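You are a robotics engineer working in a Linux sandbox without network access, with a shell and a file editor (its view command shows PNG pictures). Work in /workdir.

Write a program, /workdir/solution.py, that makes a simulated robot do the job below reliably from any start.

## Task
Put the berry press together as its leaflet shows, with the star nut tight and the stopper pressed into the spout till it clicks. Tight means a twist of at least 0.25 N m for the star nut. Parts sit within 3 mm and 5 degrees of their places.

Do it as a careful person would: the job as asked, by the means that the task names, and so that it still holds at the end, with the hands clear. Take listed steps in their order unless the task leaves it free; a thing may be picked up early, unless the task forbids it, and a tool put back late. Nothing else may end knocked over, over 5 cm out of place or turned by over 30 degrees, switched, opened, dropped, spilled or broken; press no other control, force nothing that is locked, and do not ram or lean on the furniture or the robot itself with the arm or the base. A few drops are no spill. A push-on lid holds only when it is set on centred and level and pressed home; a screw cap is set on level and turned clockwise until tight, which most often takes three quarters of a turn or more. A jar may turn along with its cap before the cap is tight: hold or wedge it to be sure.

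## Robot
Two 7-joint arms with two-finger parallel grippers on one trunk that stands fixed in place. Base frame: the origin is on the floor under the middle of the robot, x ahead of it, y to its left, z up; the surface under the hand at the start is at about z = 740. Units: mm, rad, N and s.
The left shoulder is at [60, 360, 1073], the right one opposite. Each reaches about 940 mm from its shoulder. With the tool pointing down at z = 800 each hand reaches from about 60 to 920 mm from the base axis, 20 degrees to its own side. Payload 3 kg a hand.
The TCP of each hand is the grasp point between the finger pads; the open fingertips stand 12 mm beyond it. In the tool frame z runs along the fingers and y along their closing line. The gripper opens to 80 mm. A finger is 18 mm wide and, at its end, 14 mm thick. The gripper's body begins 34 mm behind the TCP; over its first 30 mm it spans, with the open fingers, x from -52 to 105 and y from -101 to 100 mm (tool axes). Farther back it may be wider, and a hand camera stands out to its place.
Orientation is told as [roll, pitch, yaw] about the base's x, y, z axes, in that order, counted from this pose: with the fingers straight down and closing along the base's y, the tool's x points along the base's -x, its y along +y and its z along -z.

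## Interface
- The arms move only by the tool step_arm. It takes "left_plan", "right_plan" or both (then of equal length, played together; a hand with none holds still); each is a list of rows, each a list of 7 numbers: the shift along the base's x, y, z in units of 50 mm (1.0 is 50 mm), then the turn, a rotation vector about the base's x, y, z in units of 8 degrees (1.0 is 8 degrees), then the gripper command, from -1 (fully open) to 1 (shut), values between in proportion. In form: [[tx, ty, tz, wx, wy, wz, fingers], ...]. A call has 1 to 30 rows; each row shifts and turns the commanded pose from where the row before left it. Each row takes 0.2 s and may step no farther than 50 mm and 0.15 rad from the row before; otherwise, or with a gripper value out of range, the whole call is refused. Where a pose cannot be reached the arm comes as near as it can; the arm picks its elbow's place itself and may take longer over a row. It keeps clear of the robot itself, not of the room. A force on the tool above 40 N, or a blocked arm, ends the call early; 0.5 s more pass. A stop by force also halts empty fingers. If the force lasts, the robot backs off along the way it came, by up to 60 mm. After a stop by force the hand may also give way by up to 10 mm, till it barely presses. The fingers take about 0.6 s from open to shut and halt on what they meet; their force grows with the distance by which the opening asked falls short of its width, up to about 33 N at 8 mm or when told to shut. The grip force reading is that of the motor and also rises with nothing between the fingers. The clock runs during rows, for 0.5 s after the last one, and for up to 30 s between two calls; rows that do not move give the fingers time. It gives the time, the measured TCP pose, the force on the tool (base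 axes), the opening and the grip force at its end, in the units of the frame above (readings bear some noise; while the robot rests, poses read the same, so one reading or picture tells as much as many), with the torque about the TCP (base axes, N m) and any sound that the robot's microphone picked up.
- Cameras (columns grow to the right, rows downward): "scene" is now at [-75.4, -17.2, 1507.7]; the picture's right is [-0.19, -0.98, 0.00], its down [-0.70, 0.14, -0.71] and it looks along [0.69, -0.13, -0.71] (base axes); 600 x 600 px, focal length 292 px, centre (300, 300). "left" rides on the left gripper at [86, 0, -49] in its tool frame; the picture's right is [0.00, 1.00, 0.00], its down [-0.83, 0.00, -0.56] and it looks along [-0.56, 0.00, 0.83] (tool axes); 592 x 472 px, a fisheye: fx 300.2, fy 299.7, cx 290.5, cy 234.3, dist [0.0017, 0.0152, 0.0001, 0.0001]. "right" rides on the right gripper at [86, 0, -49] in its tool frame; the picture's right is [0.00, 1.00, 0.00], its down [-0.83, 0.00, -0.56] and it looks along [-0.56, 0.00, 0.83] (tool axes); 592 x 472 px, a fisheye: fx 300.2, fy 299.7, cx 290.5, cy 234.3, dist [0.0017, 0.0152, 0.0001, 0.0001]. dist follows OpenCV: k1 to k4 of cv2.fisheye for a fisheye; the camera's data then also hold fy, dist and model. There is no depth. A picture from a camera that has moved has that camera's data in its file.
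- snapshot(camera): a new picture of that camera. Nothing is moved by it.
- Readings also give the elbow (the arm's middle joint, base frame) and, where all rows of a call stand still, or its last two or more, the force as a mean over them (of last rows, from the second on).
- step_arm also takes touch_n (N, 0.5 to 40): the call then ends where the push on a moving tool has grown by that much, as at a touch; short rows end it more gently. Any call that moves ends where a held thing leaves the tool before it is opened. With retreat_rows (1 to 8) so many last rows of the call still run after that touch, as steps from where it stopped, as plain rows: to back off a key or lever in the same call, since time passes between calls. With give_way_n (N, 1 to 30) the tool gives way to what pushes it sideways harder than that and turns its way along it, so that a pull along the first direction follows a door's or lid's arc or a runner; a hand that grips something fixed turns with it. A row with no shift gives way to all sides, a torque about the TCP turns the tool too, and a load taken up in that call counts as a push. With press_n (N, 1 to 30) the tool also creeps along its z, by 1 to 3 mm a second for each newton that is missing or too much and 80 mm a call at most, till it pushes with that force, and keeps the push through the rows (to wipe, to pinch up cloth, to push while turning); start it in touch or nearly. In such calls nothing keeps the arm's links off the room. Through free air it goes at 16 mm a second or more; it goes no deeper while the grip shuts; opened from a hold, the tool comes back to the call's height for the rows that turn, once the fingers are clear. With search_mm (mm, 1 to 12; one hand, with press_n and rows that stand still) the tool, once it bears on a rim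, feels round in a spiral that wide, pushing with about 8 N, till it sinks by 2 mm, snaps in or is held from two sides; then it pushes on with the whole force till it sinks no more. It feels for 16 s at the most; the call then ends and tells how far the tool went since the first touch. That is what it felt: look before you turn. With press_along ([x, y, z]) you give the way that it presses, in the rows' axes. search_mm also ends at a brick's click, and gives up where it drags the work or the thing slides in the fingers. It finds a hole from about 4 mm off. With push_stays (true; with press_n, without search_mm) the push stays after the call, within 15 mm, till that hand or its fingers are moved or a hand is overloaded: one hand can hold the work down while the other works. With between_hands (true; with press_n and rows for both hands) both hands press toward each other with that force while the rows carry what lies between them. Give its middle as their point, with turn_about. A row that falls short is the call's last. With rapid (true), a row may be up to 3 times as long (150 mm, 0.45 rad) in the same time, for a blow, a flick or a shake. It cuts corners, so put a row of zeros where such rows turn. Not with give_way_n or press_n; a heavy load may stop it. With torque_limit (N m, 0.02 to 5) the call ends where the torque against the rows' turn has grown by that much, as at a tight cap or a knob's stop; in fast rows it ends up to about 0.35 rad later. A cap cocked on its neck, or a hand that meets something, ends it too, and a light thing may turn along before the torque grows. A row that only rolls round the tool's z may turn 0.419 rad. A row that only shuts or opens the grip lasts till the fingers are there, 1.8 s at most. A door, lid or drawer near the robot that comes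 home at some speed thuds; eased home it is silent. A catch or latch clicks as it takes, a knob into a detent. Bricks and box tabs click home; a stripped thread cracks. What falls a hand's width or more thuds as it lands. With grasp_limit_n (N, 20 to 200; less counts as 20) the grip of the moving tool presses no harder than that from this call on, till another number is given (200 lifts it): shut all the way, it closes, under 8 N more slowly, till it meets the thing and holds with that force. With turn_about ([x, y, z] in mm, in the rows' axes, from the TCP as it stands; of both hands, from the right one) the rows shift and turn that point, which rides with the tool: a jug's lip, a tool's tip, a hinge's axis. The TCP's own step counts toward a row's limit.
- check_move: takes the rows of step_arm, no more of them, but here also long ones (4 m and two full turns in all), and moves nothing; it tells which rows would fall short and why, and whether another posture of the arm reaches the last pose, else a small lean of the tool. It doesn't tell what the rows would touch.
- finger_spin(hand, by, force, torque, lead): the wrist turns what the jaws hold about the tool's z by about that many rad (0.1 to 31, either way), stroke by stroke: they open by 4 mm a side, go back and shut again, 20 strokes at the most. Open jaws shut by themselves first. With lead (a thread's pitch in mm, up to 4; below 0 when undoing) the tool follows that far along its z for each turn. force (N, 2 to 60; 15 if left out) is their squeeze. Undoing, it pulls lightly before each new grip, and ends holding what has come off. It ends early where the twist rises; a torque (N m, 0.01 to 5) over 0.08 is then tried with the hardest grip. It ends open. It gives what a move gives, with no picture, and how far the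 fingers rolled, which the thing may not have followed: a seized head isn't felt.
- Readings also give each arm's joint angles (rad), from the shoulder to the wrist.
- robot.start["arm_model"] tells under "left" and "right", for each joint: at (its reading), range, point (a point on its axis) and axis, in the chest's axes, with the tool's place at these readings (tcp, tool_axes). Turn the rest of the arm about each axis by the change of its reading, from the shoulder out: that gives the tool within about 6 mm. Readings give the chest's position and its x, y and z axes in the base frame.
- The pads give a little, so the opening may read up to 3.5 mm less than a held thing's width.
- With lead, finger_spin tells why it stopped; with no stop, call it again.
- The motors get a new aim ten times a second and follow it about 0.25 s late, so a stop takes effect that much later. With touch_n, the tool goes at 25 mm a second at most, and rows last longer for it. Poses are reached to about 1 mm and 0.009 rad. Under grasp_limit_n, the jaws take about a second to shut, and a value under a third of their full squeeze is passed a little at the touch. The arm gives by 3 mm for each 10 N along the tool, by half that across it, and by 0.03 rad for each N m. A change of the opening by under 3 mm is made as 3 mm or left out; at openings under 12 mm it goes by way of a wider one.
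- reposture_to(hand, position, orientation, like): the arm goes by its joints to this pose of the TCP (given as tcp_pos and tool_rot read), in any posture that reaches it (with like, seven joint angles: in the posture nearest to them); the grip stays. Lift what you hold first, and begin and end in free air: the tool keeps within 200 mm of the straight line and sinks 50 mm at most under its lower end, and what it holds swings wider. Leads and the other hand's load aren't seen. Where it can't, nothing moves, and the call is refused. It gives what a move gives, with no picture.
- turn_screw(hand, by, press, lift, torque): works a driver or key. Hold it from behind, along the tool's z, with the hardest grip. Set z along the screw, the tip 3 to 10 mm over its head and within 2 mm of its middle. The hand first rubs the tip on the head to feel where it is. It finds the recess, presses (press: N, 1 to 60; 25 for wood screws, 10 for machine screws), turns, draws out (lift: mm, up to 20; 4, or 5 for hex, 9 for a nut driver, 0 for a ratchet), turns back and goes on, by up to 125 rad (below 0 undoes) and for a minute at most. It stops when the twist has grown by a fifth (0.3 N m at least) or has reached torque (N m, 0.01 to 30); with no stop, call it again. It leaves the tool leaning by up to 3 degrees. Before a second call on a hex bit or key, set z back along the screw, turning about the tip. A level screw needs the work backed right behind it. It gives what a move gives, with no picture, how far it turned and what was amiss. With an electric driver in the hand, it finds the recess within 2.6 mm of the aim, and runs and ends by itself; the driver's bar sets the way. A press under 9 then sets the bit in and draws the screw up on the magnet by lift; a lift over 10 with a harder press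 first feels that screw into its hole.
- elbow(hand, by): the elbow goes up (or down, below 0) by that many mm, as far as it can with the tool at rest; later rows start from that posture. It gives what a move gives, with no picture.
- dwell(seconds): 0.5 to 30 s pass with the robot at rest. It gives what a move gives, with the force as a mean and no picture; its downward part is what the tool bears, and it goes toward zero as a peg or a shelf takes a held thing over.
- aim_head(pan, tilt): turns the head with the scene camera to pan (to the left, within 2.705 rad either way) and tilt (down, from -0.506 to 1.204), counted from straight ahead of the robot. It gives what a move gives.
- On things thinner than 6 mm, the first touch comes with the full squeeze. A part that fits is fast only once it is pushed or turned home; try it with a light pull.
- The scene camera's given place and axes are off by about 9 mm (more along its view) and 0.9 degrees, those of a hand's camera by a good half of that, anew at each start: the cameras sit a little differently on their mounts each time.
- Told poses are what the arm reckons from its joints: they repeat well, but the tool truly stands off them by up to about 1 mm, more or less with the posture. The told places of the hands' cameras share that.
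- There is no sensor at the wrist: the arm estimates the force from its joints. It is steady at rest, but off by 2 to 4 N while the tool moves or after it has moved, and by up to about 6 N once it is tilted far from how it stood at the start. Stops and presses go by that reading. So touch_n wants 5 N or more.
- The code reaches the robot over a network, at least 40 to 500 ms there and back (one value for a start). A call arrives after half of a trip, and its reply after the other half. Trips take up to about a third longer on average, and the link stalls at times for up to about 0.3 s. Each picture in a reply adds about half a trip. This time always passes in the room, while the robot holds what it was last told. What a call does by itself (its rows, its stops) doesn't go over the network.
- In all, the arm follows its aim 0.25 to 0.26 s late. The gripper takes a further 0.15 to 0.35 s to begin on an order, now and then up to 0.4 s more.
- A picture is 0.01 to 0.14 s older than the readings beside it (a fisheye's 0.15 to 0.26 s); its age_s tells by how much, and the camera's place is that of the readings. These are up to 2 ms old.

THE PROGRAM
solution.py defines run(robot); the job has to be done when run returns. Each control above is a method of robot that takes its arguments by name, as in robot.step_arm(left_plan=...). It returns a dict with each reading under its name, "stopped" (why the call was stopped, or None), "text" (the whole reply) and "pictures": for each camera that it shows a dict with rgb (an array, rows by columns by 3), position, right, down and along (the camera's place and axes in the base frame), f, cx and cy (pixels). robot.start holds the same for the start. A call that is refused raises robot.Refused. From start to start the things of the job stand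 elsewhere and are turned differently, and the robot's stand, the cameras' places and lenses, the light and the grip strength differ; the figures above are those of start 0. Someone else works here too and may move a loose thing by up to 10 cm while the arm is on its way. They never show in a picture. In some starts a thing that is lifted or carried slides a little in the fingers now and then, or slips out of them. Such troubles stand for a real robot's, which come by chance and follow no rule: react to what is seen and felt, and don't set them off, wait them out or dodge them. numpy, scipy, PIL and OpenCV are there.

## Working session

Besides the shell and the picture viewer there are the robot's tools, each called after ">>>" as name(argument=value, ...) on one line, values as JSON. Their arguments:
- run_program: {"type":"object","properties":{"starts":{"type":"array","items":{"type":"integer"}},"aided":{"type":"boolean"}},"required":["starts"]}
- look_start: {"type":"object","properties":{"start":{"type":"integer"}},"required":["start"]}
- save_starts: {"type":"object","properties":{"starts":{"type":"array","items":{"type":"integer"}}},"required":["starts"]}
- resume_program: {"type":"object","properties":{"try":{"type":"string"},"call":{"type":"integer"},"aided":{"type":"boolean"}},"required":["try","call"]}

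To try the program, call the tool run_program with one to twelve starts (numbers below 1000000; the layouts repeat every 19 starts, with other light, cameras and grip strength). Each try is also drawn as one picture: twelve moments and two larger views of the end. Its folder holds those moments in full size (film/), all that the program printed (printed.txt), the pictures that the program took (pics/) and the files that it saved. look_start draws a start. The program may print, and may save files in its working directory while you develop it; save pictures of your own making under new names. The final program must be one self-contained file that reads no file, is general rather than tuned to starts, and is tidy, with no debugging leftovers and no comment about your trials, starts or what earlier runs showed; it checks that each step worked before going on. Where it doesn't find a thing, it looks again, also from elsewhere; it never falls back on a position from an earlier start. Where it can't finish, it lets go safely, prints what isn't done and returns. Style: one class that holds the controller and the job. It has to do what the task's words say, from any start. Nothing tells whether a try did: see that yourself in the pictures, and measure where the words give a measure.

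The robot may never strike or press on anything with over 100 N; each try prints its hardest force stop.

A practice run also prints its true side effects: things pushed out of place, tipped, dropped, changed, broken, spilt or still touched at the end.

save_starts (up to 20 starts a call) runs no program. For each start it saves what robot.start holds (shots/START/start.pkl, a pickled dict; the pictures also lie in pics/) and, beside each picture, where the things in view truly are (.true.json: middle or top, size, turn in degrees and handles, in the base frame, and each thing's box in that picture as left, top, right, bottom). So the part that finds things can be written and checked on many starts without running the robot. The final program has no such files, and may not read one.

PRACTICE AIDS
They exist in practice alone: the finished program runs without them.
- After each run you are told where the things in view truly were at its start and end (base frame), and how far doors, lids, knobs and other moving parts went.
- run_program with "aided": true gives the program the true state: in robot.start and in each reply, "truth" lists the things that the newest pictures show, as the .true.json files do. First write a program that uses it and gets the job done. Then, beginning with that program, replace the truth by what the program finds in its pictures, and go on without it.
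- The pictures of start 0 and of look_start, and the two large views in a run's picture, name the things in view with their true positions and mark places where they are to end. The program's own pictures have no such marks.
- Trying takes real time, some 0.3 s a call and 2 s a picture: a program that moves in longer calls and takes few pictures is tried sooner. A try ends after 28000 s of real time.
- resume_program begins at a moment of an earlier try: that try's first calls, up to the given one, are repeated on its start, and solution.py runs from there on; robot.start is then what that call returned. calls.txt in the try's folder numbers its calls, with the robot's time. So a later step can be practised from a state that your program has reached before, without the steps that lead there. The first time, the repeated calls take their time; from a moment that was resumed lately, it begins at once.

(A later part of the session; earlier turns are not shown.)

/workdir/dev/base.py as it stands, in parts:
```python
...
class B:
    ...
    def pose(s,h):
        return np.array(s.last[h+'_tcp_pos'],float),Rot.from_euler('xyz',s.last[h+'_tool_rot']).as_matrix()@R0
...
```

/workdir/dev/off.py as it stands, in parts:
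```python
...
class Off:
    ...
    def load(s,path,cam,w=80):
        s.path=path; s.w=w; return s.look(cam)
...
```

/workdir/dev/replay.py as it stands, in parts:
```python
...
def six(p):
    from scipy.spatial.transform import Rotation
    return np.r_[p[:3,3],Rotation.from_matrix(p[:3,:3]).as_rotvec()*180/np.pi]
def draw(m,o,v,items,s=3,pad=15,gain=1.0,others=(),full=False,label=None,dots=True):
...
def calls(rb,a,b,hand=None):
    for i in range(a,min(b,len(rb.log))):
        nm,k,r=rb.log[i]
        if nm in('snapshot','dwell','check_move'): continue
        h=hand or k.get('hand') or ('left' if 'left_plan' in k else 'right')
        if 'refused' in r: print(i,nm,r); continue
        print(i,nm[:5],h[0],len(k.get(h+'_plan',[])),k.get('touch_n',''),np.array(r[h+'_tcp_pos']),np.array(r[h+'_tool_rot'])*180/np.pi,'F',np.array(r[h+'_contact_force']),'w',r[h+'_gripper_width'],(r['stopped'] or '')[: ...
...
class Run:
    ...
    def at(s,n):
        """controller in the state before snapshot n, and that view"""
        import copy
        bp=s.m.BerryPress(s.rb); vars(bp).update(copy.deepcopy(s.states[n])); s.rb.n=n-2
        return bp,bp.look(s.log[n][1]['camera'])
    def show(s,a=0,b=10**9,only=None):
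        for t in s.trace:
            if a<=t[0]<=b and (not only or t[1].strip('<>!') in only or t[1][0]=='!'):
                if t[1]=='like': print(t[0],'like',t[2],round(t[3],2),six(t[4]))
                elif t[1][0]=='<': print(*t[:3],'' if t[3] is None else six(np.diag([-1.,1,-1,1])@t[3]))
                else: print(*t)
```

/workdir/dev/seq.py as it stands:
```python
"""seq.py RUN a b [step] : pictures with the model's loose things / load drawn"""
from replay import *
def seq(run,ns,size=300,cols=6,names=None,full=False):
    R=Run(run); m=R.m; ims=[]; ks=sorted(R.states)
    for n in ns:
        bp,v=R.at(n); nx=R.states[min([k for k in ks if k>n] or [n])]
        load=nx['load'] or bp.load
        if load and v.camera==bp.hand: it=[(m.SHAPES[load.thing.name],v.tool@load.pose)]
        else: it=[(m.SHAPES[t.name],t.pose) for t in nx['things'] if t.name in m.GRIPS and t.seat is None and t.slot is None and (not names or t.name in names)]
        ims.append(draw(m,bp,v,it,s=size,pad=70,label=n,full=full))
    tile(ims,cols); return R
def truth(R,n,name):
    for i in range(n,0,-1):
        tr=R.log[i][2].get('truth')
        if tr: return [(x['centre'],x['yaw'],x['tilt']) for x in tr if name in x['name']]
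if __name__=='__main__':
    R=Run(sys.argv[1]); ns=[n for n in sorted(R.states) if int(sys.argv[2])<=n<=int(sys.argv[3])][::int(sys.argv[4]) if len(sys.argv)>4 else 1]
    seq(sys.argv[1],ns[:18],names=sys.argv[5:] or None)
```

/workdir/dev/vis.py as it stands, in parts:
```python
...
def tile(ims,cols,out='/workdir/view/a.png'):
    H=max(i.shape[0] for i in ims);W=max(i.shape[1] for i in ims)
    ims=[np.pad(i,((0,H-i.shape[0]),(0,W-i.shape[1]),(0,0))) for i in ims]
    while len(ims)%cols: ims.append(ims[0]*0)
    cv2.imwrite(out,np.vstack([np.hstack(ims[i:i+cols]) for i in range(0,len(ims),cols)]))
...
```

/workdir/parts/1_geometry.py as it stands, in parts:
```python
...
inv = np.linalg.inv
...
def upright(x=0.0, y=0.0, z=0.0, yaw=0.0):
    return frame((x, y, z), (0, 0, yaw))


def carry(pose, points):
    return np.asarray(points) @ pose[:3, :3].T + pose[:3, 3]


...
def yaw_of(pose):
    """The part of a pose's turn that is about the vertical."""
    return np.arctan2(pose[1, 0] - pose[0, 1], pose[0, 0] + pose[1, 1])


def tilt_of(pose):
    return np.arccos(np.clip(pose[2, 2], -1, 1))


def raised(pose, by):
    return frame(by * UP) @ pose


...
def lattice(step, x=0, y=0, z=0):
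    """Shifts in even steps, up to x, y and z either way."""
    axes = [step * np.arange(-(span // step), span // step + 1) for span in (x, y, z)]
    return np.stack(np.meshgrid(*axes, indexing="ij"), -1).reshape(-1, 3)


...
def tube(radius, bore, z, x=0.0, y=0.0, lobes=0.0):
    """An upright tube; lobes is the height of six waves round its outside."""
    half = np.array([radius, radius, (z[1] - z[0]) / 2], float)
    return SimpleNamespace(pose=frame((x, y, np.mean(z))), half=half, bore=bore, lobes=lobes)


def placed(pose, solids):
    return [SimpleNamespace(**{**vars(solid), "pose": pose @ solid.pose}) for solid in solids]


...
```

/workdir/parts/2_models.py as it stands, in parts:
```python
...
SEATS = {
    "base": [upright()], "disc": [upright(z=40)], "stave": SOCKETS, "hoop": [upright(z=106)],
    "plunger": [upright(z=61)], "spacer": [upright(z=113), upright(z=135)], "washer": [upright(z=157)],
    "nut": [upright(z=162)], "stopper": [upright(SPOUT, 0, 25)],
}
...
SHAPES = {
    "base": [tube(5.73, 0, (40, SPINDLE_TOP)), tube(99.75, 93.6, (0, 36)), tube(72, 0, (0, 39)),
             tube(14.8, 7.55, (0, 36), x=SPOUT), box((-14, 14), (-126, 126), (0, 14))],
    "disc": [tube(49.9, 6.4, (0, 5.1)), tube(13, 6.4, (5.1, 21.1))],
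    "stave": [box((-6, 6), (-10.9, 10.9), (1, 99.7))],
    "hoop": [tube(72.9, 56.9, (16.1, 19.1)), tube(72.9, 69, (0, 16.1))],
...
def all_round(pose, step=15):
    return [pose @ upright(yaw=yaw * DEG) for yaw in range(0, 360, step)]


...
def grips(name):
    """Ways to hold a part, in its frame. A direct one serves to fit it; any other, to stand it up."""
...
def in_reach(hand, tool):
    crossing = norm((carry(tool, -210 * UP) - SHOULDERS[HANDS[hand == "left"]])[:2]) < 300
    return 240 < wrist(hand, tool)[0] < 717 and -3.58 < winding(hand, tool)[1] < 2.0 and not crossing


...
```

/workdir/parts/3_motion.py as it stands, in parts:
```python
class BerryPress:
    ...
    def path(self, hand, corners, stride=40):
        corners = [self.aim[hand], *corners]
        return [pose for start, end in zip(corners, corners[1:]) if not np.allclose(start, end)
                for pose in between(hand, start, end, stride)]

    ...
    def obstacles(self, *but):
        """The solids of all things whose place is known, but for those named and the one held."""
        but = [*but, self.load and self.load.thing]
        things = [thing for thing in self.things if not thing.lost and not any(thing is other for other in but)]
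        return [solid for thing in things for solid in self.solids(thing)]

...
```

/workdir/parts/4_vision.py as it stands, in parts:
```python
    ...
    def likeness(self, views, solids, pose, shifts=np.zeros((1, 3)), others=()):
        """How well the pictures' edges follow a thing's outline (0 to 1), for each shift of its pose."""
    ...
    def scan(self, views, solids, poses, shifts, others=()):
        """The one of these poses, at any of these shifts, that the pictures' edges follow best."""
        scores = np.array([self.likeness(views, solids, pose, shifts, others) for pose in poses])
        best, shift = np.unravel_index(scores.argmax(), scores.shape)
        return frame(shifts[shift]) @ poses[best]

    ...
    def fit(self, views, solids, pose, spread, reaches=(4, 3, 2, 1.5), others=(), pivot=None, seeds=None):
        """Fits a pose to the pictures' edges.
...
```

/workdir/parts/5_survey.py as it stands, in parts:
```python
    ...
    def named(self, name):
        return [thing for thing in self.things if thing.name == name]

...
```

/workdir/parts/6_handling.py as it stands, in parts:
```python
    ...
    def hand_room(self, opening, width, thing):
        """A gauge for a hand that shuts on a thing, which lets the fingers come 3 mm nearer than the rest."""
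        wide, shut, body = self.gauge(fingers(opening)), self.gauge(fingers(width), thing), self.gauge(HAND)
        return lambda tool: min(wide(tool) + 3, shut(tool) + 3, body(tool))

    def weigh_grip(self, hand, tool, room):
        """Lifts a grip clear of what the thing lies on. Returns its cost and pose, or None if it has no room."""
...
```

```bash
cd /workdir/dev; python3 - <<'E'
from seq import *
R=Run('031_start30'); m=R.m
n0=[t[0] for t in R.trace if t[1]=='>press_stopper'][0]
for t in R.trace:
    if t[0]<n0 or t[0]>n0+110: continue
    if t[1]=='<plan_grip' and t[2]: print(t[0],t[2]['hand'],t[2]['direct'],six(t[2]['pose']),six(t[2]['tool']@m.TOOL_DOWN), round(m.tilt_of(t[2]['pose'])*57.3))
    if t[1] in('!approach','!grasp','<find_tumbled'): print(t[:3])
calls(R.rb,n0,n0+14)
ks=[k for k in sorted(R.states) if k>=n0][:14]; print(ks)
R.show(ks[0],ks[0],only=('like',))
seq('031_start30',ks,size=280,cols=7,names=['stopper'])
E
```

```text
531 left True [436.67 290.98 740.     0.     0.     0.  ] [436.67 288.72 764.6   15.69 -15.69  89.  ] 0
(541, '!grasp', 'the fingers missed the stopper')
(564, '<find_tumbled', None)
566 right False [461.01 244.83 750.16  91.2    9.91  27.68] [467.77 226.38 760.31   3.02 -18.28 114.07] 91
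585 left True [ 399.7   250.21  740.     -0.     -0.   -119.87] [ 401.65  251.35  764.6   -26.08   -7.02 -147.89] 0
(588, '!approach', 'the stopper is not where it was')
(609, '<find_tumbled', None)
610 left False [ 386.66  240.97  750.64 -113.13   39.24  114.86] [370.97 250.95 758.46  -9.2    0.85 -29.3 ] 91
627 left True [400.1  310.12 740.     0.     0.   179.95] [ 401.23  312.07  764.6   -20.92  -12.06 -118.62] 0
(630, '!approach', 'the stopper is not where it was')
530 step_ l 2  [ 560.6 -110.   949.3] [  -0.11   -0.4  -178.93] F [ 3.4 -2.3 -0.6] w 72.3  
532 step_ l 4  [ 560.8 -110.  1040.1] [  -0.11   -0.29 -178.88] F [ 1.1 -2.7  0.9] w 40.3  
533 repos l 0  [ 539.9  310.8 1130.3] [ 0.   -0.06  0.17] F [ 3.1 -3.9  0.3] w 40.3  
534 step_ l 17  [436.7 274.1 801.6] [  0.   -20.    90.01] F [ 2.2 -1.7  0.7] w 40.3  
537 step_ l 3  [436.5 279.8 787.1] [  0.  -20.   89.9] F [ 4.3 -3.1  1.6] w 40.3  
538 step_ l 11 8 [436.4 288.3 763.9] [  0.  -20.   89.9] F [ 4.4 -2.4  1.8] w 40.3  
539 step_ l 1  [436.4 288.2 764. ] [  0.  -20.   89.9] F [ 4.3 -2.4  1.8] w 0.0  
540 step_ l 1  [436.4 288.2 764. ] [  0.  -20.   89.9] F [ 4.3 -2.5  1.8] w 39.9  
541 step_ l 5  [436.3 274.1 801.2] [  0.  -20.   89.9] F [ 4.3 -1.9  0.4] w 39.9  
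542 step_ l 2  [436.6 274.7 831.9] [  0.   -19.94  89.9 ] F [ 6.  -0.4 -0.6] w 39.9  
[536, 548, 552, 556, 560, 564, 569, 574, 579, 588, 593, 597, 601, 605]
536 like ['stopper'] 0.57 [436.68 291.17 740.     0.     0.     0.  ]
```

View /workdir/view/a.png

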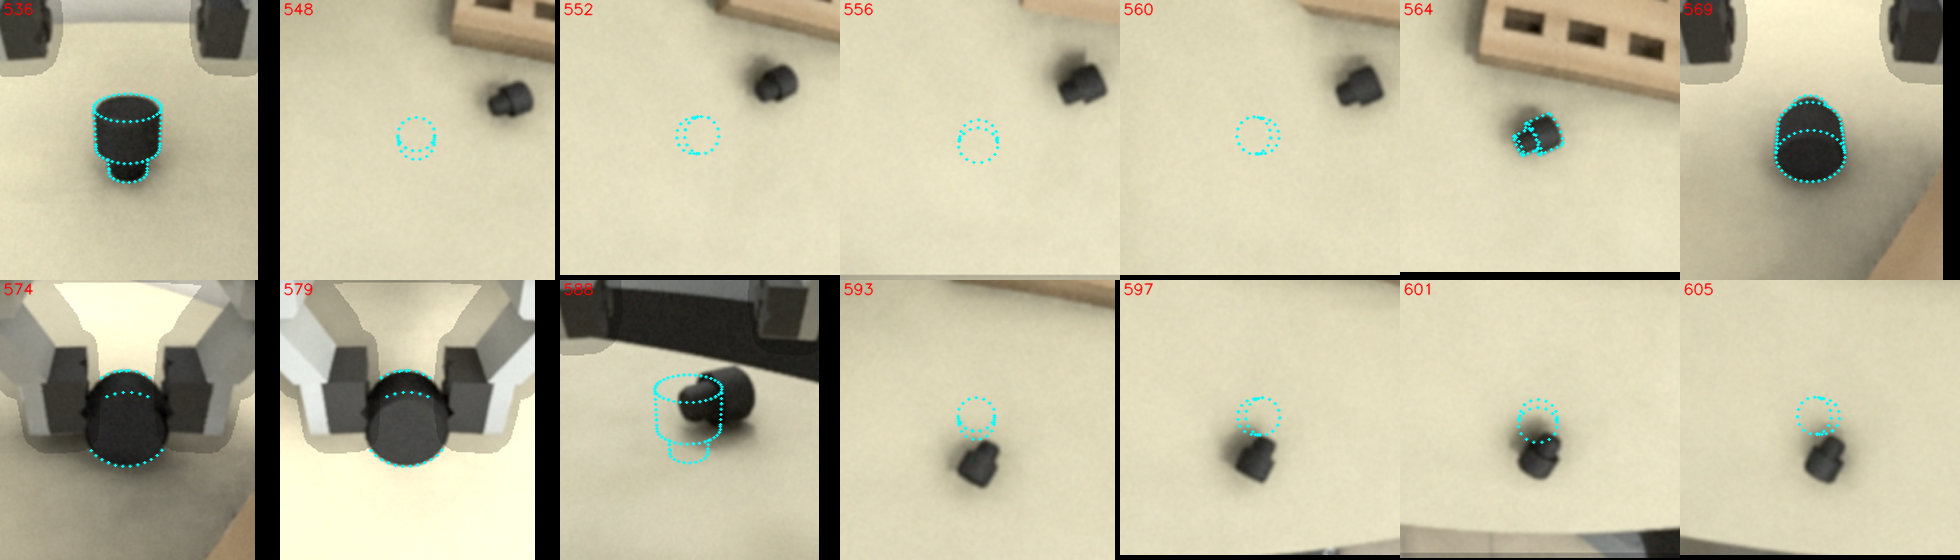

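```bash
cd /workdir/dev; python3 - <<'E'
from seq import *
for r in ('031_start30','031_start36'):
    R=Run(r); m=R.m
    n0=[t[0] for t in R.trace if t[1]=='>press_stopper'][0]
    for t in R.trace:
        if t[0]<n0: continue
        if t[1]=='<plan_grip' and t[2]:
            g=m.inv(t[2]['pose'])@t[2]['tool']
            print(t[0],t[2]['hand'],t[2]['direct'],six(t[2]['pose'])[:3], round(m.tilt_of(t[2]['pose'])*57.3),'rel',round(m.tilt_of(g@m.TOOL_DOWN)*57.3),'world',round(m.tilt_of(t[2]['tool']@m.TOOL_DOWN)*57.3),'z',t[2]['tool'][2,3].round(1))
        if t[1] in('!approach','!grasp','!enter','!confirm'): print(t[:3])
R=Run('031_start30'); bp,v=R.at(569); th=bp.named('stopper')[0]
mouths=m.all_round(m.raised(m.SEATS['stopper'][0],11))
for hand in m.HANDS:
    room=bp.hand_room(40,22,th)
    for g in m.grips('stopper'):
        tool=th.pose@g.pose
        if g.direct and m.tilt_of(tool@m.TOOL_DOWN)<.6:
            print(hand,six(tool@m.TOOL_DOWN),m.in_reach(hand,tool),sum(m.in_reach(hand,bp.bench@mo@g.pose) for mo in mouths),[round(room(m.raised(tool,l)),1) for l in (0,2,4,6)],bp.weigh_grip(hand,tool,room) is not None)
R.show(564,567,only=('reaches','plan_grip'))
R=Run('031_start36'); n0=[t[0] for t in R.trace if t[1]=='>press_stopper'][0]
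calls(R.rb,n0+8,n0+62)
ks=[k for k in sorted(R.states) if k>=n0][:18]; print(ks)
seq('031_start36',ks,size=280,cols=6,names=['stopper'])
E
```

```text
531 left True [436.67 290.98 740.  ] 0 rel 20 world 20 z 764.6
(541, '!grasp', 'the fingers missed the stopper')
566 right False [461.01 244.83 750.16] 91 rel 80 world 16 z 760.3
585 left True [399.7  250.21 740.  ] 0 rel 20 world 20 z 764.6
(588, '!approach', 'the stopper is not where it was')
610 left False [386.66 240.97 750.64] 91 rel 90 world 9 z 758.5
627 left True [400.1  310.12 740.  ] 0 rel 20 world 20 z 764.6
(630, '!approach', 'the stopper is not where it was')
655 right False [395.85 307.47 750.26] 91 rel 100 world 10 z 756.5
673 left True [399.69 280.21 740.  ] 0 rel 20 world 20 z 770.7
(676, '!approach', 'the stopper is not where it was')
699 left False [396.1  283.85 749.88] 91 rel 90 world 7 z 757.1
716 left True [400.11 250.12 740.  ] 0 rel 20 world 20 z 764.6
(719, '!approach', 'the stopper is not where it was')
743 left False [397.87 255.5  750.76] 92 rel 90 world 2 z 756.8
761 right True [400.11 250.12 740.  ] 0 rel 20 world 20 z 764.6
(764, '!approach', 'the stopper is not where it was')
787 left False [396.61 254.18 749.92] 91 rel 90 world 2 z 756.2
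804 left True [400.11 280.12 740.  ] 0 rel 20 world 20 z 764.6
(807, '!approach', 'the stopper is not where it was')
831 left True [371.   284.08 740.91] 37 rel 20 world 17 z 762.0
(834, '!approach', 'the stopper is not where it was')
573 left True [459.08 208.44 740.  ] 0 rel 20 world 20 z 764.6
(665, '!enter', 'the stopper does not go into its place')
699 right True [400.98 -58.8  740.  ] 0 rel 20 world 20 z 764.6
(702, '!approach', 'the stopper is not where it was')
726 right True [351.6  -28.93 751.05] 90 rel 70 world 20 z 757.1
(764, '!confirm', 'the stopper does not sit in its place')
788 right False [449.39  99.56 766.33] 22 rel 10 world 22 z 795.9
(793, '!approach', 'the stopper is not where it was')
816 left True [443.64  98.23 762.91] 19 rel 20 world 15 z 793.5
(819, '!approach', 'the stopper is not where it was')
841 left False [440.15  93.91 763.58] 17 rel 30 world 14 z 792.0
(844, '!approach', 'the stopper is not where it was')
867 right True [447.91  92.64 763.45] 5 rel 20 world 23 z 792.8
(870, '!approach', 'the stopper is not where it was')
893 left False [440.99  94.78 763.89] 15 rel 30 world 15 z 791.1
(896, '!approach', 'the stopper is not where it was')
left [471.21 226.69 755.84  31.68   4.96 108.32] False 12 [np.float64(-12.6), np.float64(-12.5), np.float64(-13.0), np.float64(-11.0)] False
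left [469.75 226.04 756.15  22.57  -9.83 111.9 ] False 12 [np.float64(-12.5), np.float64(-10.5), np.float64(-8.5), np.float64(-6.5)] False
left [468.28 225.39 756.04  13.03 -24.7  114.04] False 12 [np.float64(-13.0), np.float64(-11.2), np.float64(-10.8), np.float64(-8.8)] False
left [466.88 224.77 755.51   3.1  -39.57 114.7 ] False 12 [np.float64(-12.1), np.float64(-12.6), np.float64(-11.6), np.float64(-10.7)] False
right [471.21 226.69 755.84  31.68   4.96 108.32] True 23 [np.float64(-12.6), np.float64(-12.5), np.float64(-13.0), np.float64(-11.0)] False
right [469.75 226.04 756.15  22.57  -9.83 111.9 ] True 23 [np.float64(-12.5), np.float64(-10.5), np.float64(-8.5), np.float64(-6.5)] False
right [468.28 225.39 756.04  13.03 -24.7  114.04] True 23 [np.float64(-13.0), np.float64(-11.2), np.float64(-10.8), np.float64(-8.8)] False
right [466.88 224.77 755.51   3.1  -39.57 114.7 ] True 23 [np.float64(-12.1), np.float64(-12.6), np.float64(-11.6), np.float64(-10.7)] False
564 >plan_grip ['stopper', None]
564 >reaches ['right', None]
566 <reaches True 
566 <plan_grip {'cost': np.float64(61.45482298914712), 'hand': 'right', 'tool': array([[  0.43,  -0.9 ,   0.11, 467.77],
       [ -0.88,  -0.4 ,   0.25, 226.38],
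       [ -0.18,  -0.2 ,  -0.96, 760.31],
       [  0.  ,   0.  ,   0.  ,   1.  ]]), 'thing': None, 'pose': array([[  0.9 ,  -0.18,   0.41, 461.01],
       [  0.4 ,  -0.09,  -0.91, 244.83],
       [  0.2 ,   0.98,  -0.01, 750.16],
       [  0.  ,   0.  ,   0.  ,   1.  ]]), 'width': 22, 'spare': 18, 'direct': False} 
580 step_ l 11 8 [459.2 210.2 763.8] [  -0.34  -19.94 -104.79] F [0.4 0.9 1.2] w 39.9  
581 step_ l 1  [459.2 210.1 763.9] [  -0.11  -20.23 -104.91] F [0.9 1.2 0.4] w 19.8  
585 step_ l 24  [443.8  88.4 811.8] [ -0.29 -20.23  44.92] F [ 0.1 -1.1  0. ] w 20.1  
588 step_ l 2  [445.6  87.5 806.5] [ -0.29 -20.23  44.92] F [-1.1 -0.9  1. ] w 20.5  
591 step_ l 11 7 [445.1  87.2 798. ] [ -0.29 -20.23  44.92] F [ 0.2 -0.9  1.1] w 20.5 stopped in row 9 (left hand):  
592 step_ l 2  [445.3  87.3 806.8] [ -0.29 -20.23  44.92] F [ 0.3  0.  -0.4] w 20.5  
595 step_ l 2  [446.1  86.6 806. ] [ -0.29 -20.23  44.92] F [ 0.1 -1.5  0.5] w 20.5  
598 step_ l 10 7 [445.8  86.7 799.3] [ -0.29 -20.23  44.92] F [-0.5 -0.8  0.9] w 20.5 stopped in row 7 (left hand):  
599 step_ l 2  [445.9  87.  805.7] [ -0.29 -20.23  44.92] F [-0.4 -2.6  0.4] w 20.5  
602 step_ l 2  [444.9  86.7 806.7] [ -0.29 -20.23  44.92] F [ 0.1 -2.6  0.8] w 20.5  
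605 step_ l 11 7 [444.9  86.7 798.5] [ -0.29 -20.23  44.92] F [ 0.9 -1.1  0.1] w 20.5 stopped in row 10 (left hand): 
606 step_ l 2  [444.9  86.6 806.7] [ -0.29 -20.23  44.92] F [-0.5 -1.1  0.2] w 20.5  
609 step_ l 2  [445.9  88.  806.6] [ -0.29 -20.23  44.92] F [-0.4 -0.9  0.2] w 20.5  
612 step_ l 11 7 [445.6  87.  799. ] [ -0.29 -20.23  44.92] F [ 0.8 -0.1  0.5] w 20.5 stopped in row 8 (left hand):  
613 step_ l 2  [446.2  87.  805.8] [ -0.29 -20.23  44.92] F [ 0.3 -0.2  0.5] w 20.5  
616 step_ l 2  [445.2  88.1 806.7] [ -0.29 -20.23  44.92] F [ 0.4 -0.6  0.5] w 20.5  
619 step_ l 11 7 [444.5  88.1 796.3] [ -0.29 -20.23  44.92] F [ 1.3 -1.8  0.5] w 20.5 stopped in row 11 (left hand): 
620 step_ l 2  [444.3  88.2 806.1] [ -0.29 -20.23  44.92] F [ 0.8 -3.1 -1.2] w 20.5  
623 step_ l 2  [446.2  86.8 807.6] [ -0.29 -20.23  44.92] F [ 0.7 -2.2 -1. ] w 20.5  
626 step_ l 11 7 [446.   86.3 799.4] [ -0.29 -20.23  44.92] F [ 1.3 -1.7  1.3] w 20.5 stopped in row 8 (left hand):  
627 step_ l 2  [446.1  86.3 806.8] [ -0.29 -20.23  44.92] F [-0.7 -1.7  0.8] w 20.5  
630 step_ l 2  [443.9  86.2 806.5] [ -0.29 -20.23  44.92] F [ 0.4 -1.2  0.2] w 20.5  
633 step_ l 11 7 [444.1  85.9 799. ] [ -0.29 -20.23  44.92] F [-0.6 -2.2  1.8] w 20.5 stopped in row 9 (left hand):  
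[578, 583, 587, 590, 594, 597, 601, 604, 608, 611, 615, 618, 622, 625, 629, 632, 636, 639]
```

View /workdir/view/a.png

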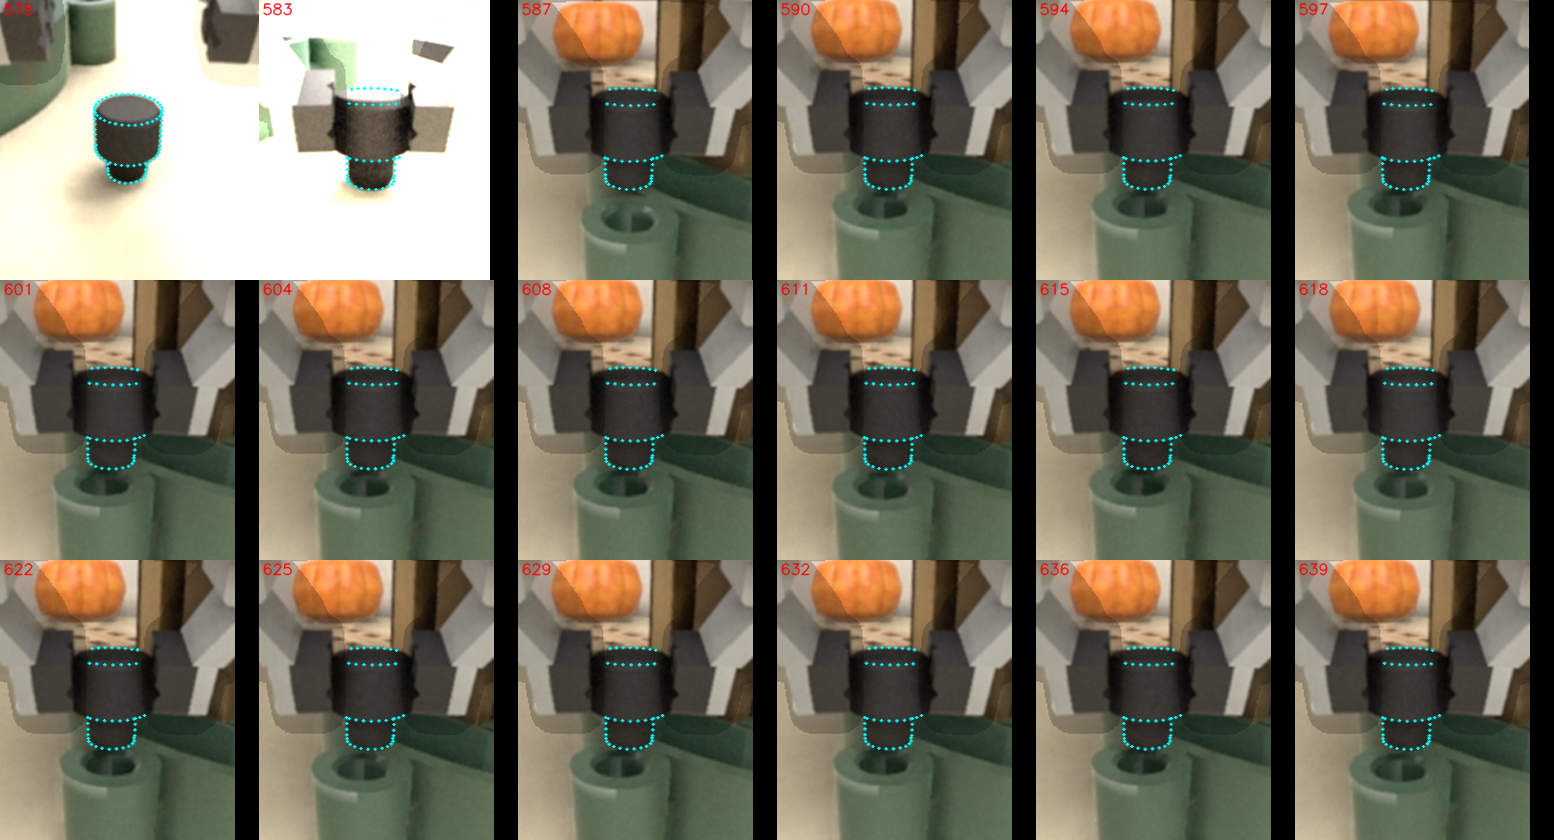

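```bash
cd /workdir/dev; python3 - <<'E'
from seq import *
ims=[]
for r in sorted(os.path.basename(d) for d in glob.glob('/workdir/runs/03[1]_*')+glob.glob('/workdir/runs/026_*')):
    R=Run(r); m=R.m
    n0=[t[0] for t in R.trace if t[1]=='>press_stopper']
    st=R.states[max(R.states)]
    ns=[t[0] for t in R.trace if t[1]=='<steer' and t[0]>n0[0]]
    if not ns: continue
    n=max(k for k in R.states if k<=ns[0]); bp,v=R.at(n)
    nent=len([1 for t in R.trace if t[1]=='>steer' and t[0]>n0[0]])
    spout=[m.tube(14.8,7.55,(0,36),x=m.SPOUT)]
    others=bp.obstacles(*bp.named('base'))+m.placed(v.tool@bp.load.pose,m.SHAPES['stopper'])
    seen=bp.fit([v],m.SHAPES['base'],bp.bench,(.5,.5,0,0,0,0),(2,1.5),others)
    s2=bp.fit([v],spout,bp.scan([v],spout,[bp.bench],m.lattice(.5,3,3),others),(1,1,0,0,0,0),(3,2,1.5),others)
    d=lambda p:(m.carry(p,(m.SPOUT,0,36))-m.carry(bp.bench,(m.SPOUT,0,36)))@m.upright(yaw=m.yaw_of(v.tool@m.TOOL_DOWN))[:3,:2]
    print(r,v.camera,'steers',nent,{h:six(p)[[0,1,5]] for h,p in st['base'].items()},'whole',d(seen),'spout',d(s2),'like %.2f'%bp.likeness([v],spout,s2,others=others)[0])
    if r[:3]=='031': ims.append(draw(m,bp,v,[(spout,seen)],s=330,pad=20,label=r,others=others,gain=1.5))
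tile(ims,5)
E
```

```text
026_start1 left steers 1 {'left': array([609.13, 138.96,  -0.03]), 'right': array([609.28, 140.27,  -0.08])} whole [0.27 0.34] spout [0.41 0.38] like 0.54
026_start10 right steers 1 {'left': array([458.91, 140.43,  -0.07]), 'right': array([460.62, 139.82,  -0.11])} whole [ 1.01 -0.71] spout [ 0.83 -0.28] like 0.50
026_start11 left steers 3 {'left': array([ 560.18, -110.1 ,   -0.12]), 'right': array([ 559.63, -110.59,   -0.04])} whole [0.86 1.31] spout [0.59 1.07] like 0.48
026_start2 left steers 1 {'left': array([511.41,  89.66,  -0.07]), 'right': array([509.58,  90.  ,   0.13])} whole [0.54 1.35] spout [0.36 0.75] like 0.49
026_start3 left steers 3 {'left': array([511.28, 139.96,  -0.06]), 'right': array([510.37, 138.91,  -0.05])} whole [0.06 0.53] spout [0.15 0.67] like 0.49
026_start4 left steers 1 {'left': array([559.64, -11.5 ,  -0.08]), 'right': array([559.53, -10.53,  -0.11])} whole [0.52 0.79] spout [0.53 0.62] like 0.45
026_start6 left steers 1 {'left': array([510.75,  40.57,   0.02]), 'right': array([509.5 ,  39.29,  -0.01])} whole [0.25 0.7 ] spout [0.42 0.8 ] like 0.47
026_start7 left steers 1 {'left': array([458.67,  39.48,  -0.1 ]), 'right': array([459.2 ,  41.08,  -0.02])} whole [0.45 0.53] spout [0.61 0.55] like 0.49
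026_start8 left steers 1 {'left': array([510.47,  40.64,  -0.02]), 'right': array([510.45,  39.67,  -0.05])} whole [0.83 0.65] spout [1.19 0.67] like 0.48
026_start9 left steers 1 {'left': array([560.84, -10.28,  -0.04]), 'right': array([559.84, -10.69,  -0.07])} whole [0.7  0.64] spout [0.64 0.31] like 0.49
031_start19 right steers 1 {'left': array([560.29, -60.49,  -0.07]), 'right': array([559.  , -61.66,  -0.09])} whole [0.19 0.92] spout [0.51 0.86] like 0.52
031_start24 right steers 1 {'left': array([460.3 ,  39.2 ,  -0.03]), 'right': array([459.4 ,  39.43,   0.  ])} whole [-0.36  0.17] spout [-0.32  0.12] like 0.55
031_start31 left steers 5 {'left': array([509.51,  91.05,   0.01]), 'right': array([510.36,  90.23,  -0.03])} whole [ 0.91 -0.75] spout [ 1.07 -0.46] like 0.49
031_start32 left steers 1 {'left': array([460.29, -11.03,  -0.16]), 'right': array([459.9 , -10.55,  -0.  ])} whole [-0.14  0.57] spout [-0.16  0.39] like 0.48
031_start33 left steers 1 {'left': array([559.65, -11.66,  -0.07]), 'right': array([558.88, -10.88,  -0.05])} whole [0.47 0.23] spout [ 0.44 -0.03] like 0.53
031_start34 left steers 1 {'left': array([558.9 ,  -9.67,  -0.1 ]), 'right': array([560.26, -10.32,   0.03])} whole [0.13 0.01] spout [ 0.28 -0.37] like 0.52
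031_start35 left steers 5 {'left': array([559.61,  -9.28,  -0.04]), 'right': array([560.64,  -9.43,  -0.07])} whole [ 1.11 -0.36] spout [0.79 0.14] like 0.49
031_start36 left steers 11 {'left': array([561.09,  91.08,  -0.04]), 'right': array([560.74,  89.66,   0.01])} whole [ 0.96 -1.16] spout [0.63 0.39] like 0.51
031_start37 left steers 1 {'left': array([609.42, 139.25,  -0.07]), 'right': array([609.4 , 139.93,  -0.03])} whole [ 0.27 -0.31] spout [ 0.24 -0.15] like 0.49
```

View /workdir/view/a.png

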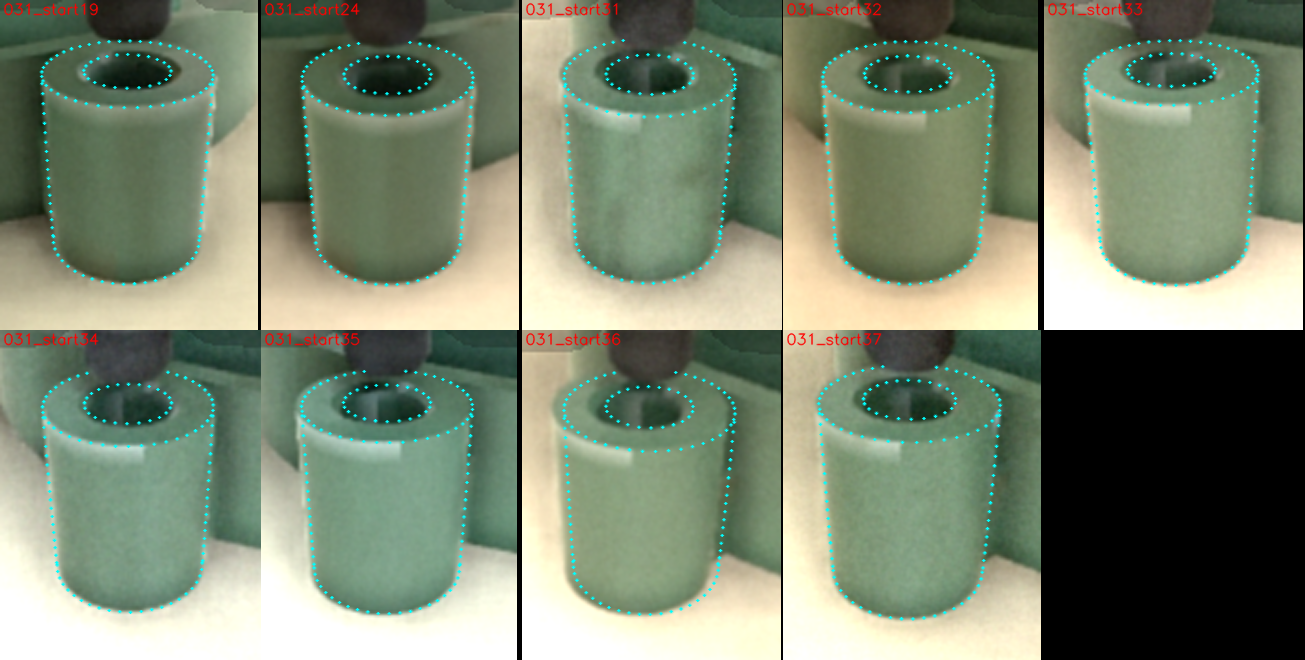

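```bash
cd /workdir/dev; cat > w17.py <<'E'
from seq import *
ims=[]
for r in sorted(os.path.basename(d) for p in sys.argv[1:] for d in glob.glob(f'/workdir/runs/{p}_*')):
    R=Run(r); m=R.m
    n0=[t[0] for t in R.trace if t[1]=='>press_stopper']
    if not n0: continue
    out=[]
    for t in R.trace:
        if t[1]=='<steer' and t[0]>n0[0]:
            n=max(k for k in R.states if k<=t[0]); bp,v=R.at(n)
            if n!=t[0]: continue
            now=v.tool@t[3]; spout=[m.tube(14.8,7.55,(0,36),x=m.SPOUT)]
            others=bp.obstacles(*bp.named('base'))+m.placed(now,m.SHAPES['stopper'])
            s2=bp.fit([v],spout,bp.scan([v],spout,[bp.bench],m.lattice(.5,3,3),others),(1,1,0,0,0,0),(3,2,1.5),others)
            d=(now[:3,3]-m.carry(s2,(m.SPOUT,0,36)))@m.upright(yaw=m.yaw_of(v.tool@m.TOOL_DOWN))[:3,:3]
            res=R.log[n+1][2]; z=res[v.camera+'_tcp_pos'][2]-v.tool[2,3]+d[2]
            out.append(f"({d[0]:.1f},{d[1]:.1f}){'X' if res['stopped'] else 'ok'}{z:.0f}")
    like=[round(t[3],2) for t in R.trace if t[1]=='like' and t[0]>=max([x[0] for x in R.trace if x[1]=='>confirm' and x[2][0]=='stopper'] or [1e9])][:2]
    print(r,' '.join(out),'confirm',like)
E
python3 w17.py 026 028 031; python3 - <<'E'
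from seq import *
R=Run('031_start36'); calls(R.rb,726,766)
ks=[k for k in sorted(R.states) if 726<k<800]; print(ks)
R.show(760,765,only=('like',))
seq('031_start36',ks[:14],size=260,cols=7,names=['stopper'])
E
```

```text
026_start1 (-0.0,-0.3)ok-7 confirm [0.38]
026_start10 (0.2,-0.5)ok-7 confirm [0.38]
026_start11 (0.6,-0.2)X-3 confirm []
026_start2 (-0.0,0.3)ok-7 confirm [0.36]
026_start3 (-0.0,-0.2)X-3 (-0.1,-0.0)X-3 (-1.1,-0.7)ok-8 confirm [0.2, 0.31]
026_start4 (-0.1,0.1)ok-8 confirm [0.31]
026_start6 (0.2,-0.1)ok-6 confirm [0.35]
026_start7 (-0.5,-0.2)ok-6 confirm [0.35]
026_start8 (-0.3,-0.2)ok-7 confirm [0.31]
026_start9  confirm [0.38]
028_start13 (-0.1,0.1)ok-7 confirm [0.37]
028_start16 (0.4,0.2)ok-7 confirm [0.32]
028_start17 (-0.2,0.5)ok-7 confirm [0.33]
031_start19 (-0.3,0.1)ok-7 confirm [0.31]
031_start24 (-0.2,0.4)X-4 confirm [0.22]
031_start30  confirm []
031_start31 (0.2,-0.3)X-3 (-0.1,-0.4)X-3 (-0.9,-1.0)X-3 (-0.0,0.3)ok-7 confirm [0.23]
031_start32  confirm [0.31]
031_start33 (-0.2,0.2)ok-7 confirm [0.24]
031_start34  confirm [0.28]
031_start35 (0.4,-0.2)X-3 (0.5,-0.1)X-4 (-0.6,-0.7)X-2 (1.0,-0.2)X-1 (0.3,0.2)ok-7 confirm [0.29]
031_start36 (0.5,-1.2)X-2 (0.4,-1.9)X-0 (-0.4,-1.3)X-1 (0.9,-1.2)X-1 (0.5,-0.3)X-3 (0.6,-2.0)X-0 (-1.4,-1.1)X-1 (2.4,-1.3)X-0 (3.1,-1.6)X0 (-0.1,0.1)ok-6 confirm [0.11, 0.15]
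031_start37 (0.2,0.0)ok-7 confirm [0.35]
727 step_ r 12  [322.5  -9.2 793.7] [ -1.38 -20.51 -31.91] F [0.5 0.7 1.8] w 39.9  
730 step_ r 3  [328.5 -13.8 779.4] [ -0.92 -19.48 -32.03] F [-0.9  1.2  1.8] w 39.9  
731 step_ r 11 8 [335.4 -18.  756.8] [ -0.92 -19.48 -32.03] F [0.9 0.9 1.6] w 39.9  
732 step_ r 1  [335.5 -18.  756.8] [ -1.2  -19.08 -31.91] F [0.1 0.9 1.4] w 19.8  
736 step_ r 30  [430.6  80.2 910.4] [-0.97 57.98 99.41] F [-0.8 -0.2  2.5] w 19.8  
737 step_ r 7  [443.9  93.5 807.1] [ -1.15  69.61 119.  ] F [-0.9  2.   3.2] w 20.1  
740 step_ r 2  [442.8  95.  803.7] [ -0.97  69.61 119.12] F [-1.5  1.7  3.5] w 20.5  
743 step_ r 11 7 [443.1  95.2 790.4] [ -1.09  69.73 118.89] F [-2.6  1.2  8.6] w 20.5  
744 step_ r 1  [443.   95.  790.3] [ -1.03  69.61 119.12] F [-1.8  3.   4.6] w 37.6  
745 step_ r 5  [428.9 119.9 799.9] [ -1.03  69.61 119.12] F [-0.1  1.9  3.6] w 37.6  
746 step_ r 1  [429.  119.8 799.9] [ -1.03  69.61 119.12] F [-0.1  1.7  3.6] w 0.0  
748 step_ r 30  [450.9  90.2 818.3] [  0.11 -20.11   0.11] F [-0.8  1.6  1.3] w 0.0  
749 step_ r 14 5 [450.5  90.4 806.8] [  0.11 -20.11   0.11] F [-0.3  1.2  1.9] w 0.0 stopped in row 14 (right hand) 
750 step_ r 1  [450.5  90.4 806.7] [  0.11 -20.11   0.11] F [-0.3  0.8  4. ] w 0.0  
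751 step_ r 1  [450.5  90.4 806.7] [  0.11 -20.11   0.11] F [-0.6  0.1  6.3] w 0.0  
752 step_ r 1  [450.5  90.4 806.6] [  0.23 -20.11   0.11] F [-0.9 -0.5  8.6] w 0.0  
753 step_ r 1  [450.6  90.5 806.6] [  0.23 -20.11   0.11] F [-1.2 -1.3 10.7] w 0.0  
754 step_ r 1  [450.6  90.5 806.5] [  0.23 -20.11   0.11] F [-1.6 -2.  13.1] w 0.0  
755 step_ r 1  [450.7  90.5 806.5] [  0.23 -20.11   0.11] F [-1.9 -2.8 15.5] w 0.0  
756 step_ r 1  [450.9  90.5 806.4] [  0.23 -20.11   0.11] F [-2.  -3.5 17.3] w 0.0  
757 step_ r 1  [451.3  90.6 806.2] [  0.23 -20.11   0.11] F [-2.2 -4.4 19.7] w 0.0  ['heard: snap']
758 step_ r 6  [451.3  88.8 820.3] [  0.11 -20.11   0.11] F [-0.4  1.1  1.8] w 0.0  
759 step_ r 3  [450.9  89.1 830.7] [  0.11 -20.11  -0.11] F [-0.4  1.6  0.7] w 49.8  
762 step_ r 4  [451.2  88.9 870.8] [  0.11 -20.11  -0.11] F [-0.9  1.9  1. ] w 49.8  
765 step_ r 2  [451.2  89.  900.4] [  0.11 -20.11  -0.11] F [-0.3  1.6  1.1] w 49.8  
[729, 734, 739, 742, 761, 764, 770, 774, 778, 782, 786, 793, 799]
761 like ['stopper'] 0.11 [447.76  89.68 764.23  -0.08  -0.12   0.01]
764 like ['stopper'] 0.15 [447.59  89.66 763.    -0.07  -0.3    0.01]
764 !confirm the stopper does not sit in its place
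764 !press_stopper the stopper does not sit in its place
```

View /workdir/view/a.png

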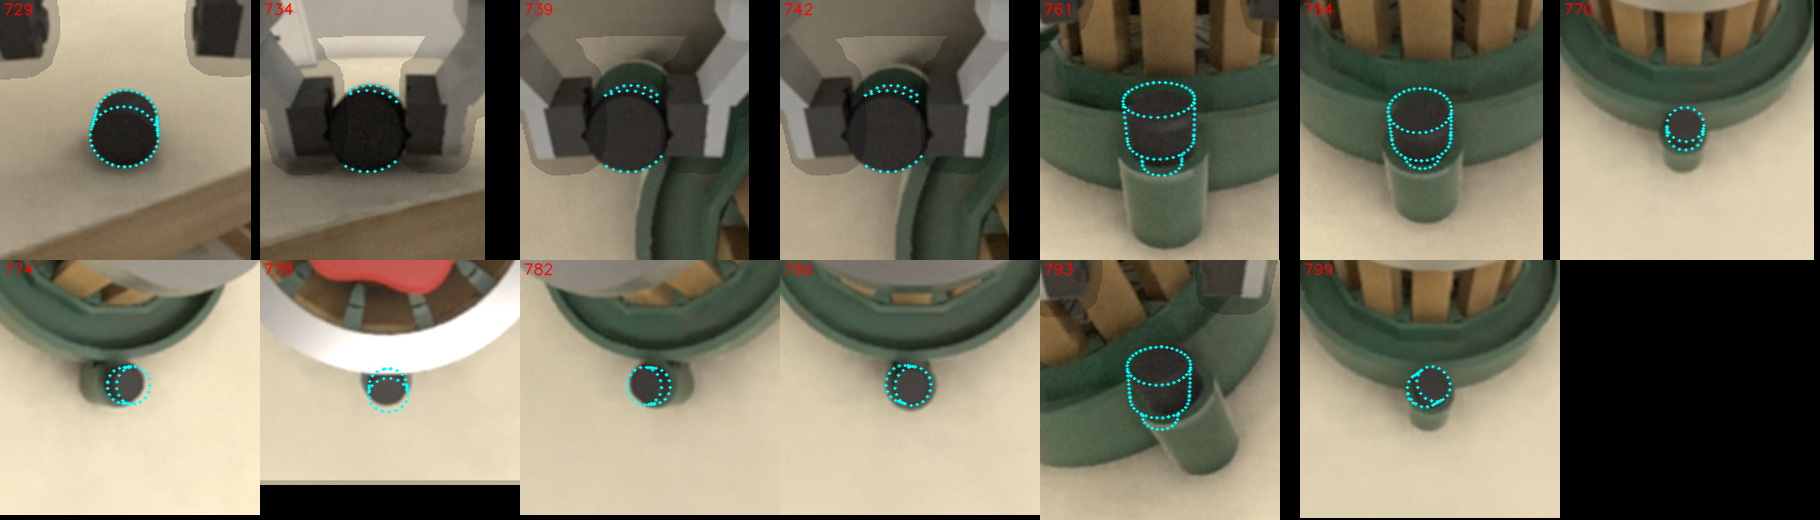

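```bash
cd /workdir/dev; python3 - <<'E'
from seq import *
for r in sorted(os.path.basename(d) for p in ('026','028','031') for d in glob.glob(f'/workdir/runs/{p}_*')):
    R=Run(r); m=R.m; out=[]
    for i,(nm,k,res) in enumerate(R.log):
        h=[t for t in res.get('text','').splitlines() if t.startswith('heard') and ('snap' in t or 'pop' in t or 'click' in t)]
        if h:
            hand='left' if 'left_plan' in k else 'right'
            j=i
            while 'touch_n' not in R.log[j][1]: j-=1
            out.append((h[0][7:],i-j,res[hand+'_tcp_pos'][2],R.log[i-1][2][hand+'_contact_force'][2],res[hand+'_contact_force'][2]))
    print(r,out)
E
```

```text
026_start1 [('snap', 5, 805.5, 8.3, 8.9)]
026_start10 [('snap', 6, 805.6, 11.1, 11.8)]
026_start11 []
026_start2 [('snap', 5, 805.8, 11.0, 10.9)]
026_start3 [('snap', 8, 805.5, 18.5, 20.7)]
026_start4 [('snap', 6, 806.3, 13.0, 10.4)]
026_start6 [('snap', 8, 805.7, 15.7, 20.4)]
026_start7 [('snap', 8, 805.2, 21.6, 22.6)]
026_start8 [('snap', 7, 805.6, 14.8, 15.5)]
026_start9 [('snap', 8, 805.6, 16.7, 19.3)]
028_start11 []
028_start12 []
028_start13 [('snap', 7, 805.8, 15.3, 2.6)]
028_start14 []
028_start15 []
028_start16 [('snap', 5, 806.1, 8.6, 9.1)]
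028_start17 [('snap', 8, 805.2, 14.3, 18.6)]
028_start18 []
031_start19 [('snap', 9, 805.0, 20.2, 20.7)]
031_start24 [('snap', 7, 805.5, 16.9, 17.5)]
031_start30 []
031_start31 [('snap', 6, 805.2, 15.0, 15.9)]
031_start32 [('snap', 7, 805.8, 16.3, 18.5)]
031_start33 [('snap', 9, 805.3, 17.5, 17.9)]
031_start34 [('snap', 8, 805.0, 18.0, 17.7)]
031_start35 [('snap', 7, 805.4, 16.2, 24.9)]
031_start36 [('snap', 8, 806.2, 17.3, 19.7)]
031_start37 [('snap', 9, 805.4, 20.0, 20.6)]
```

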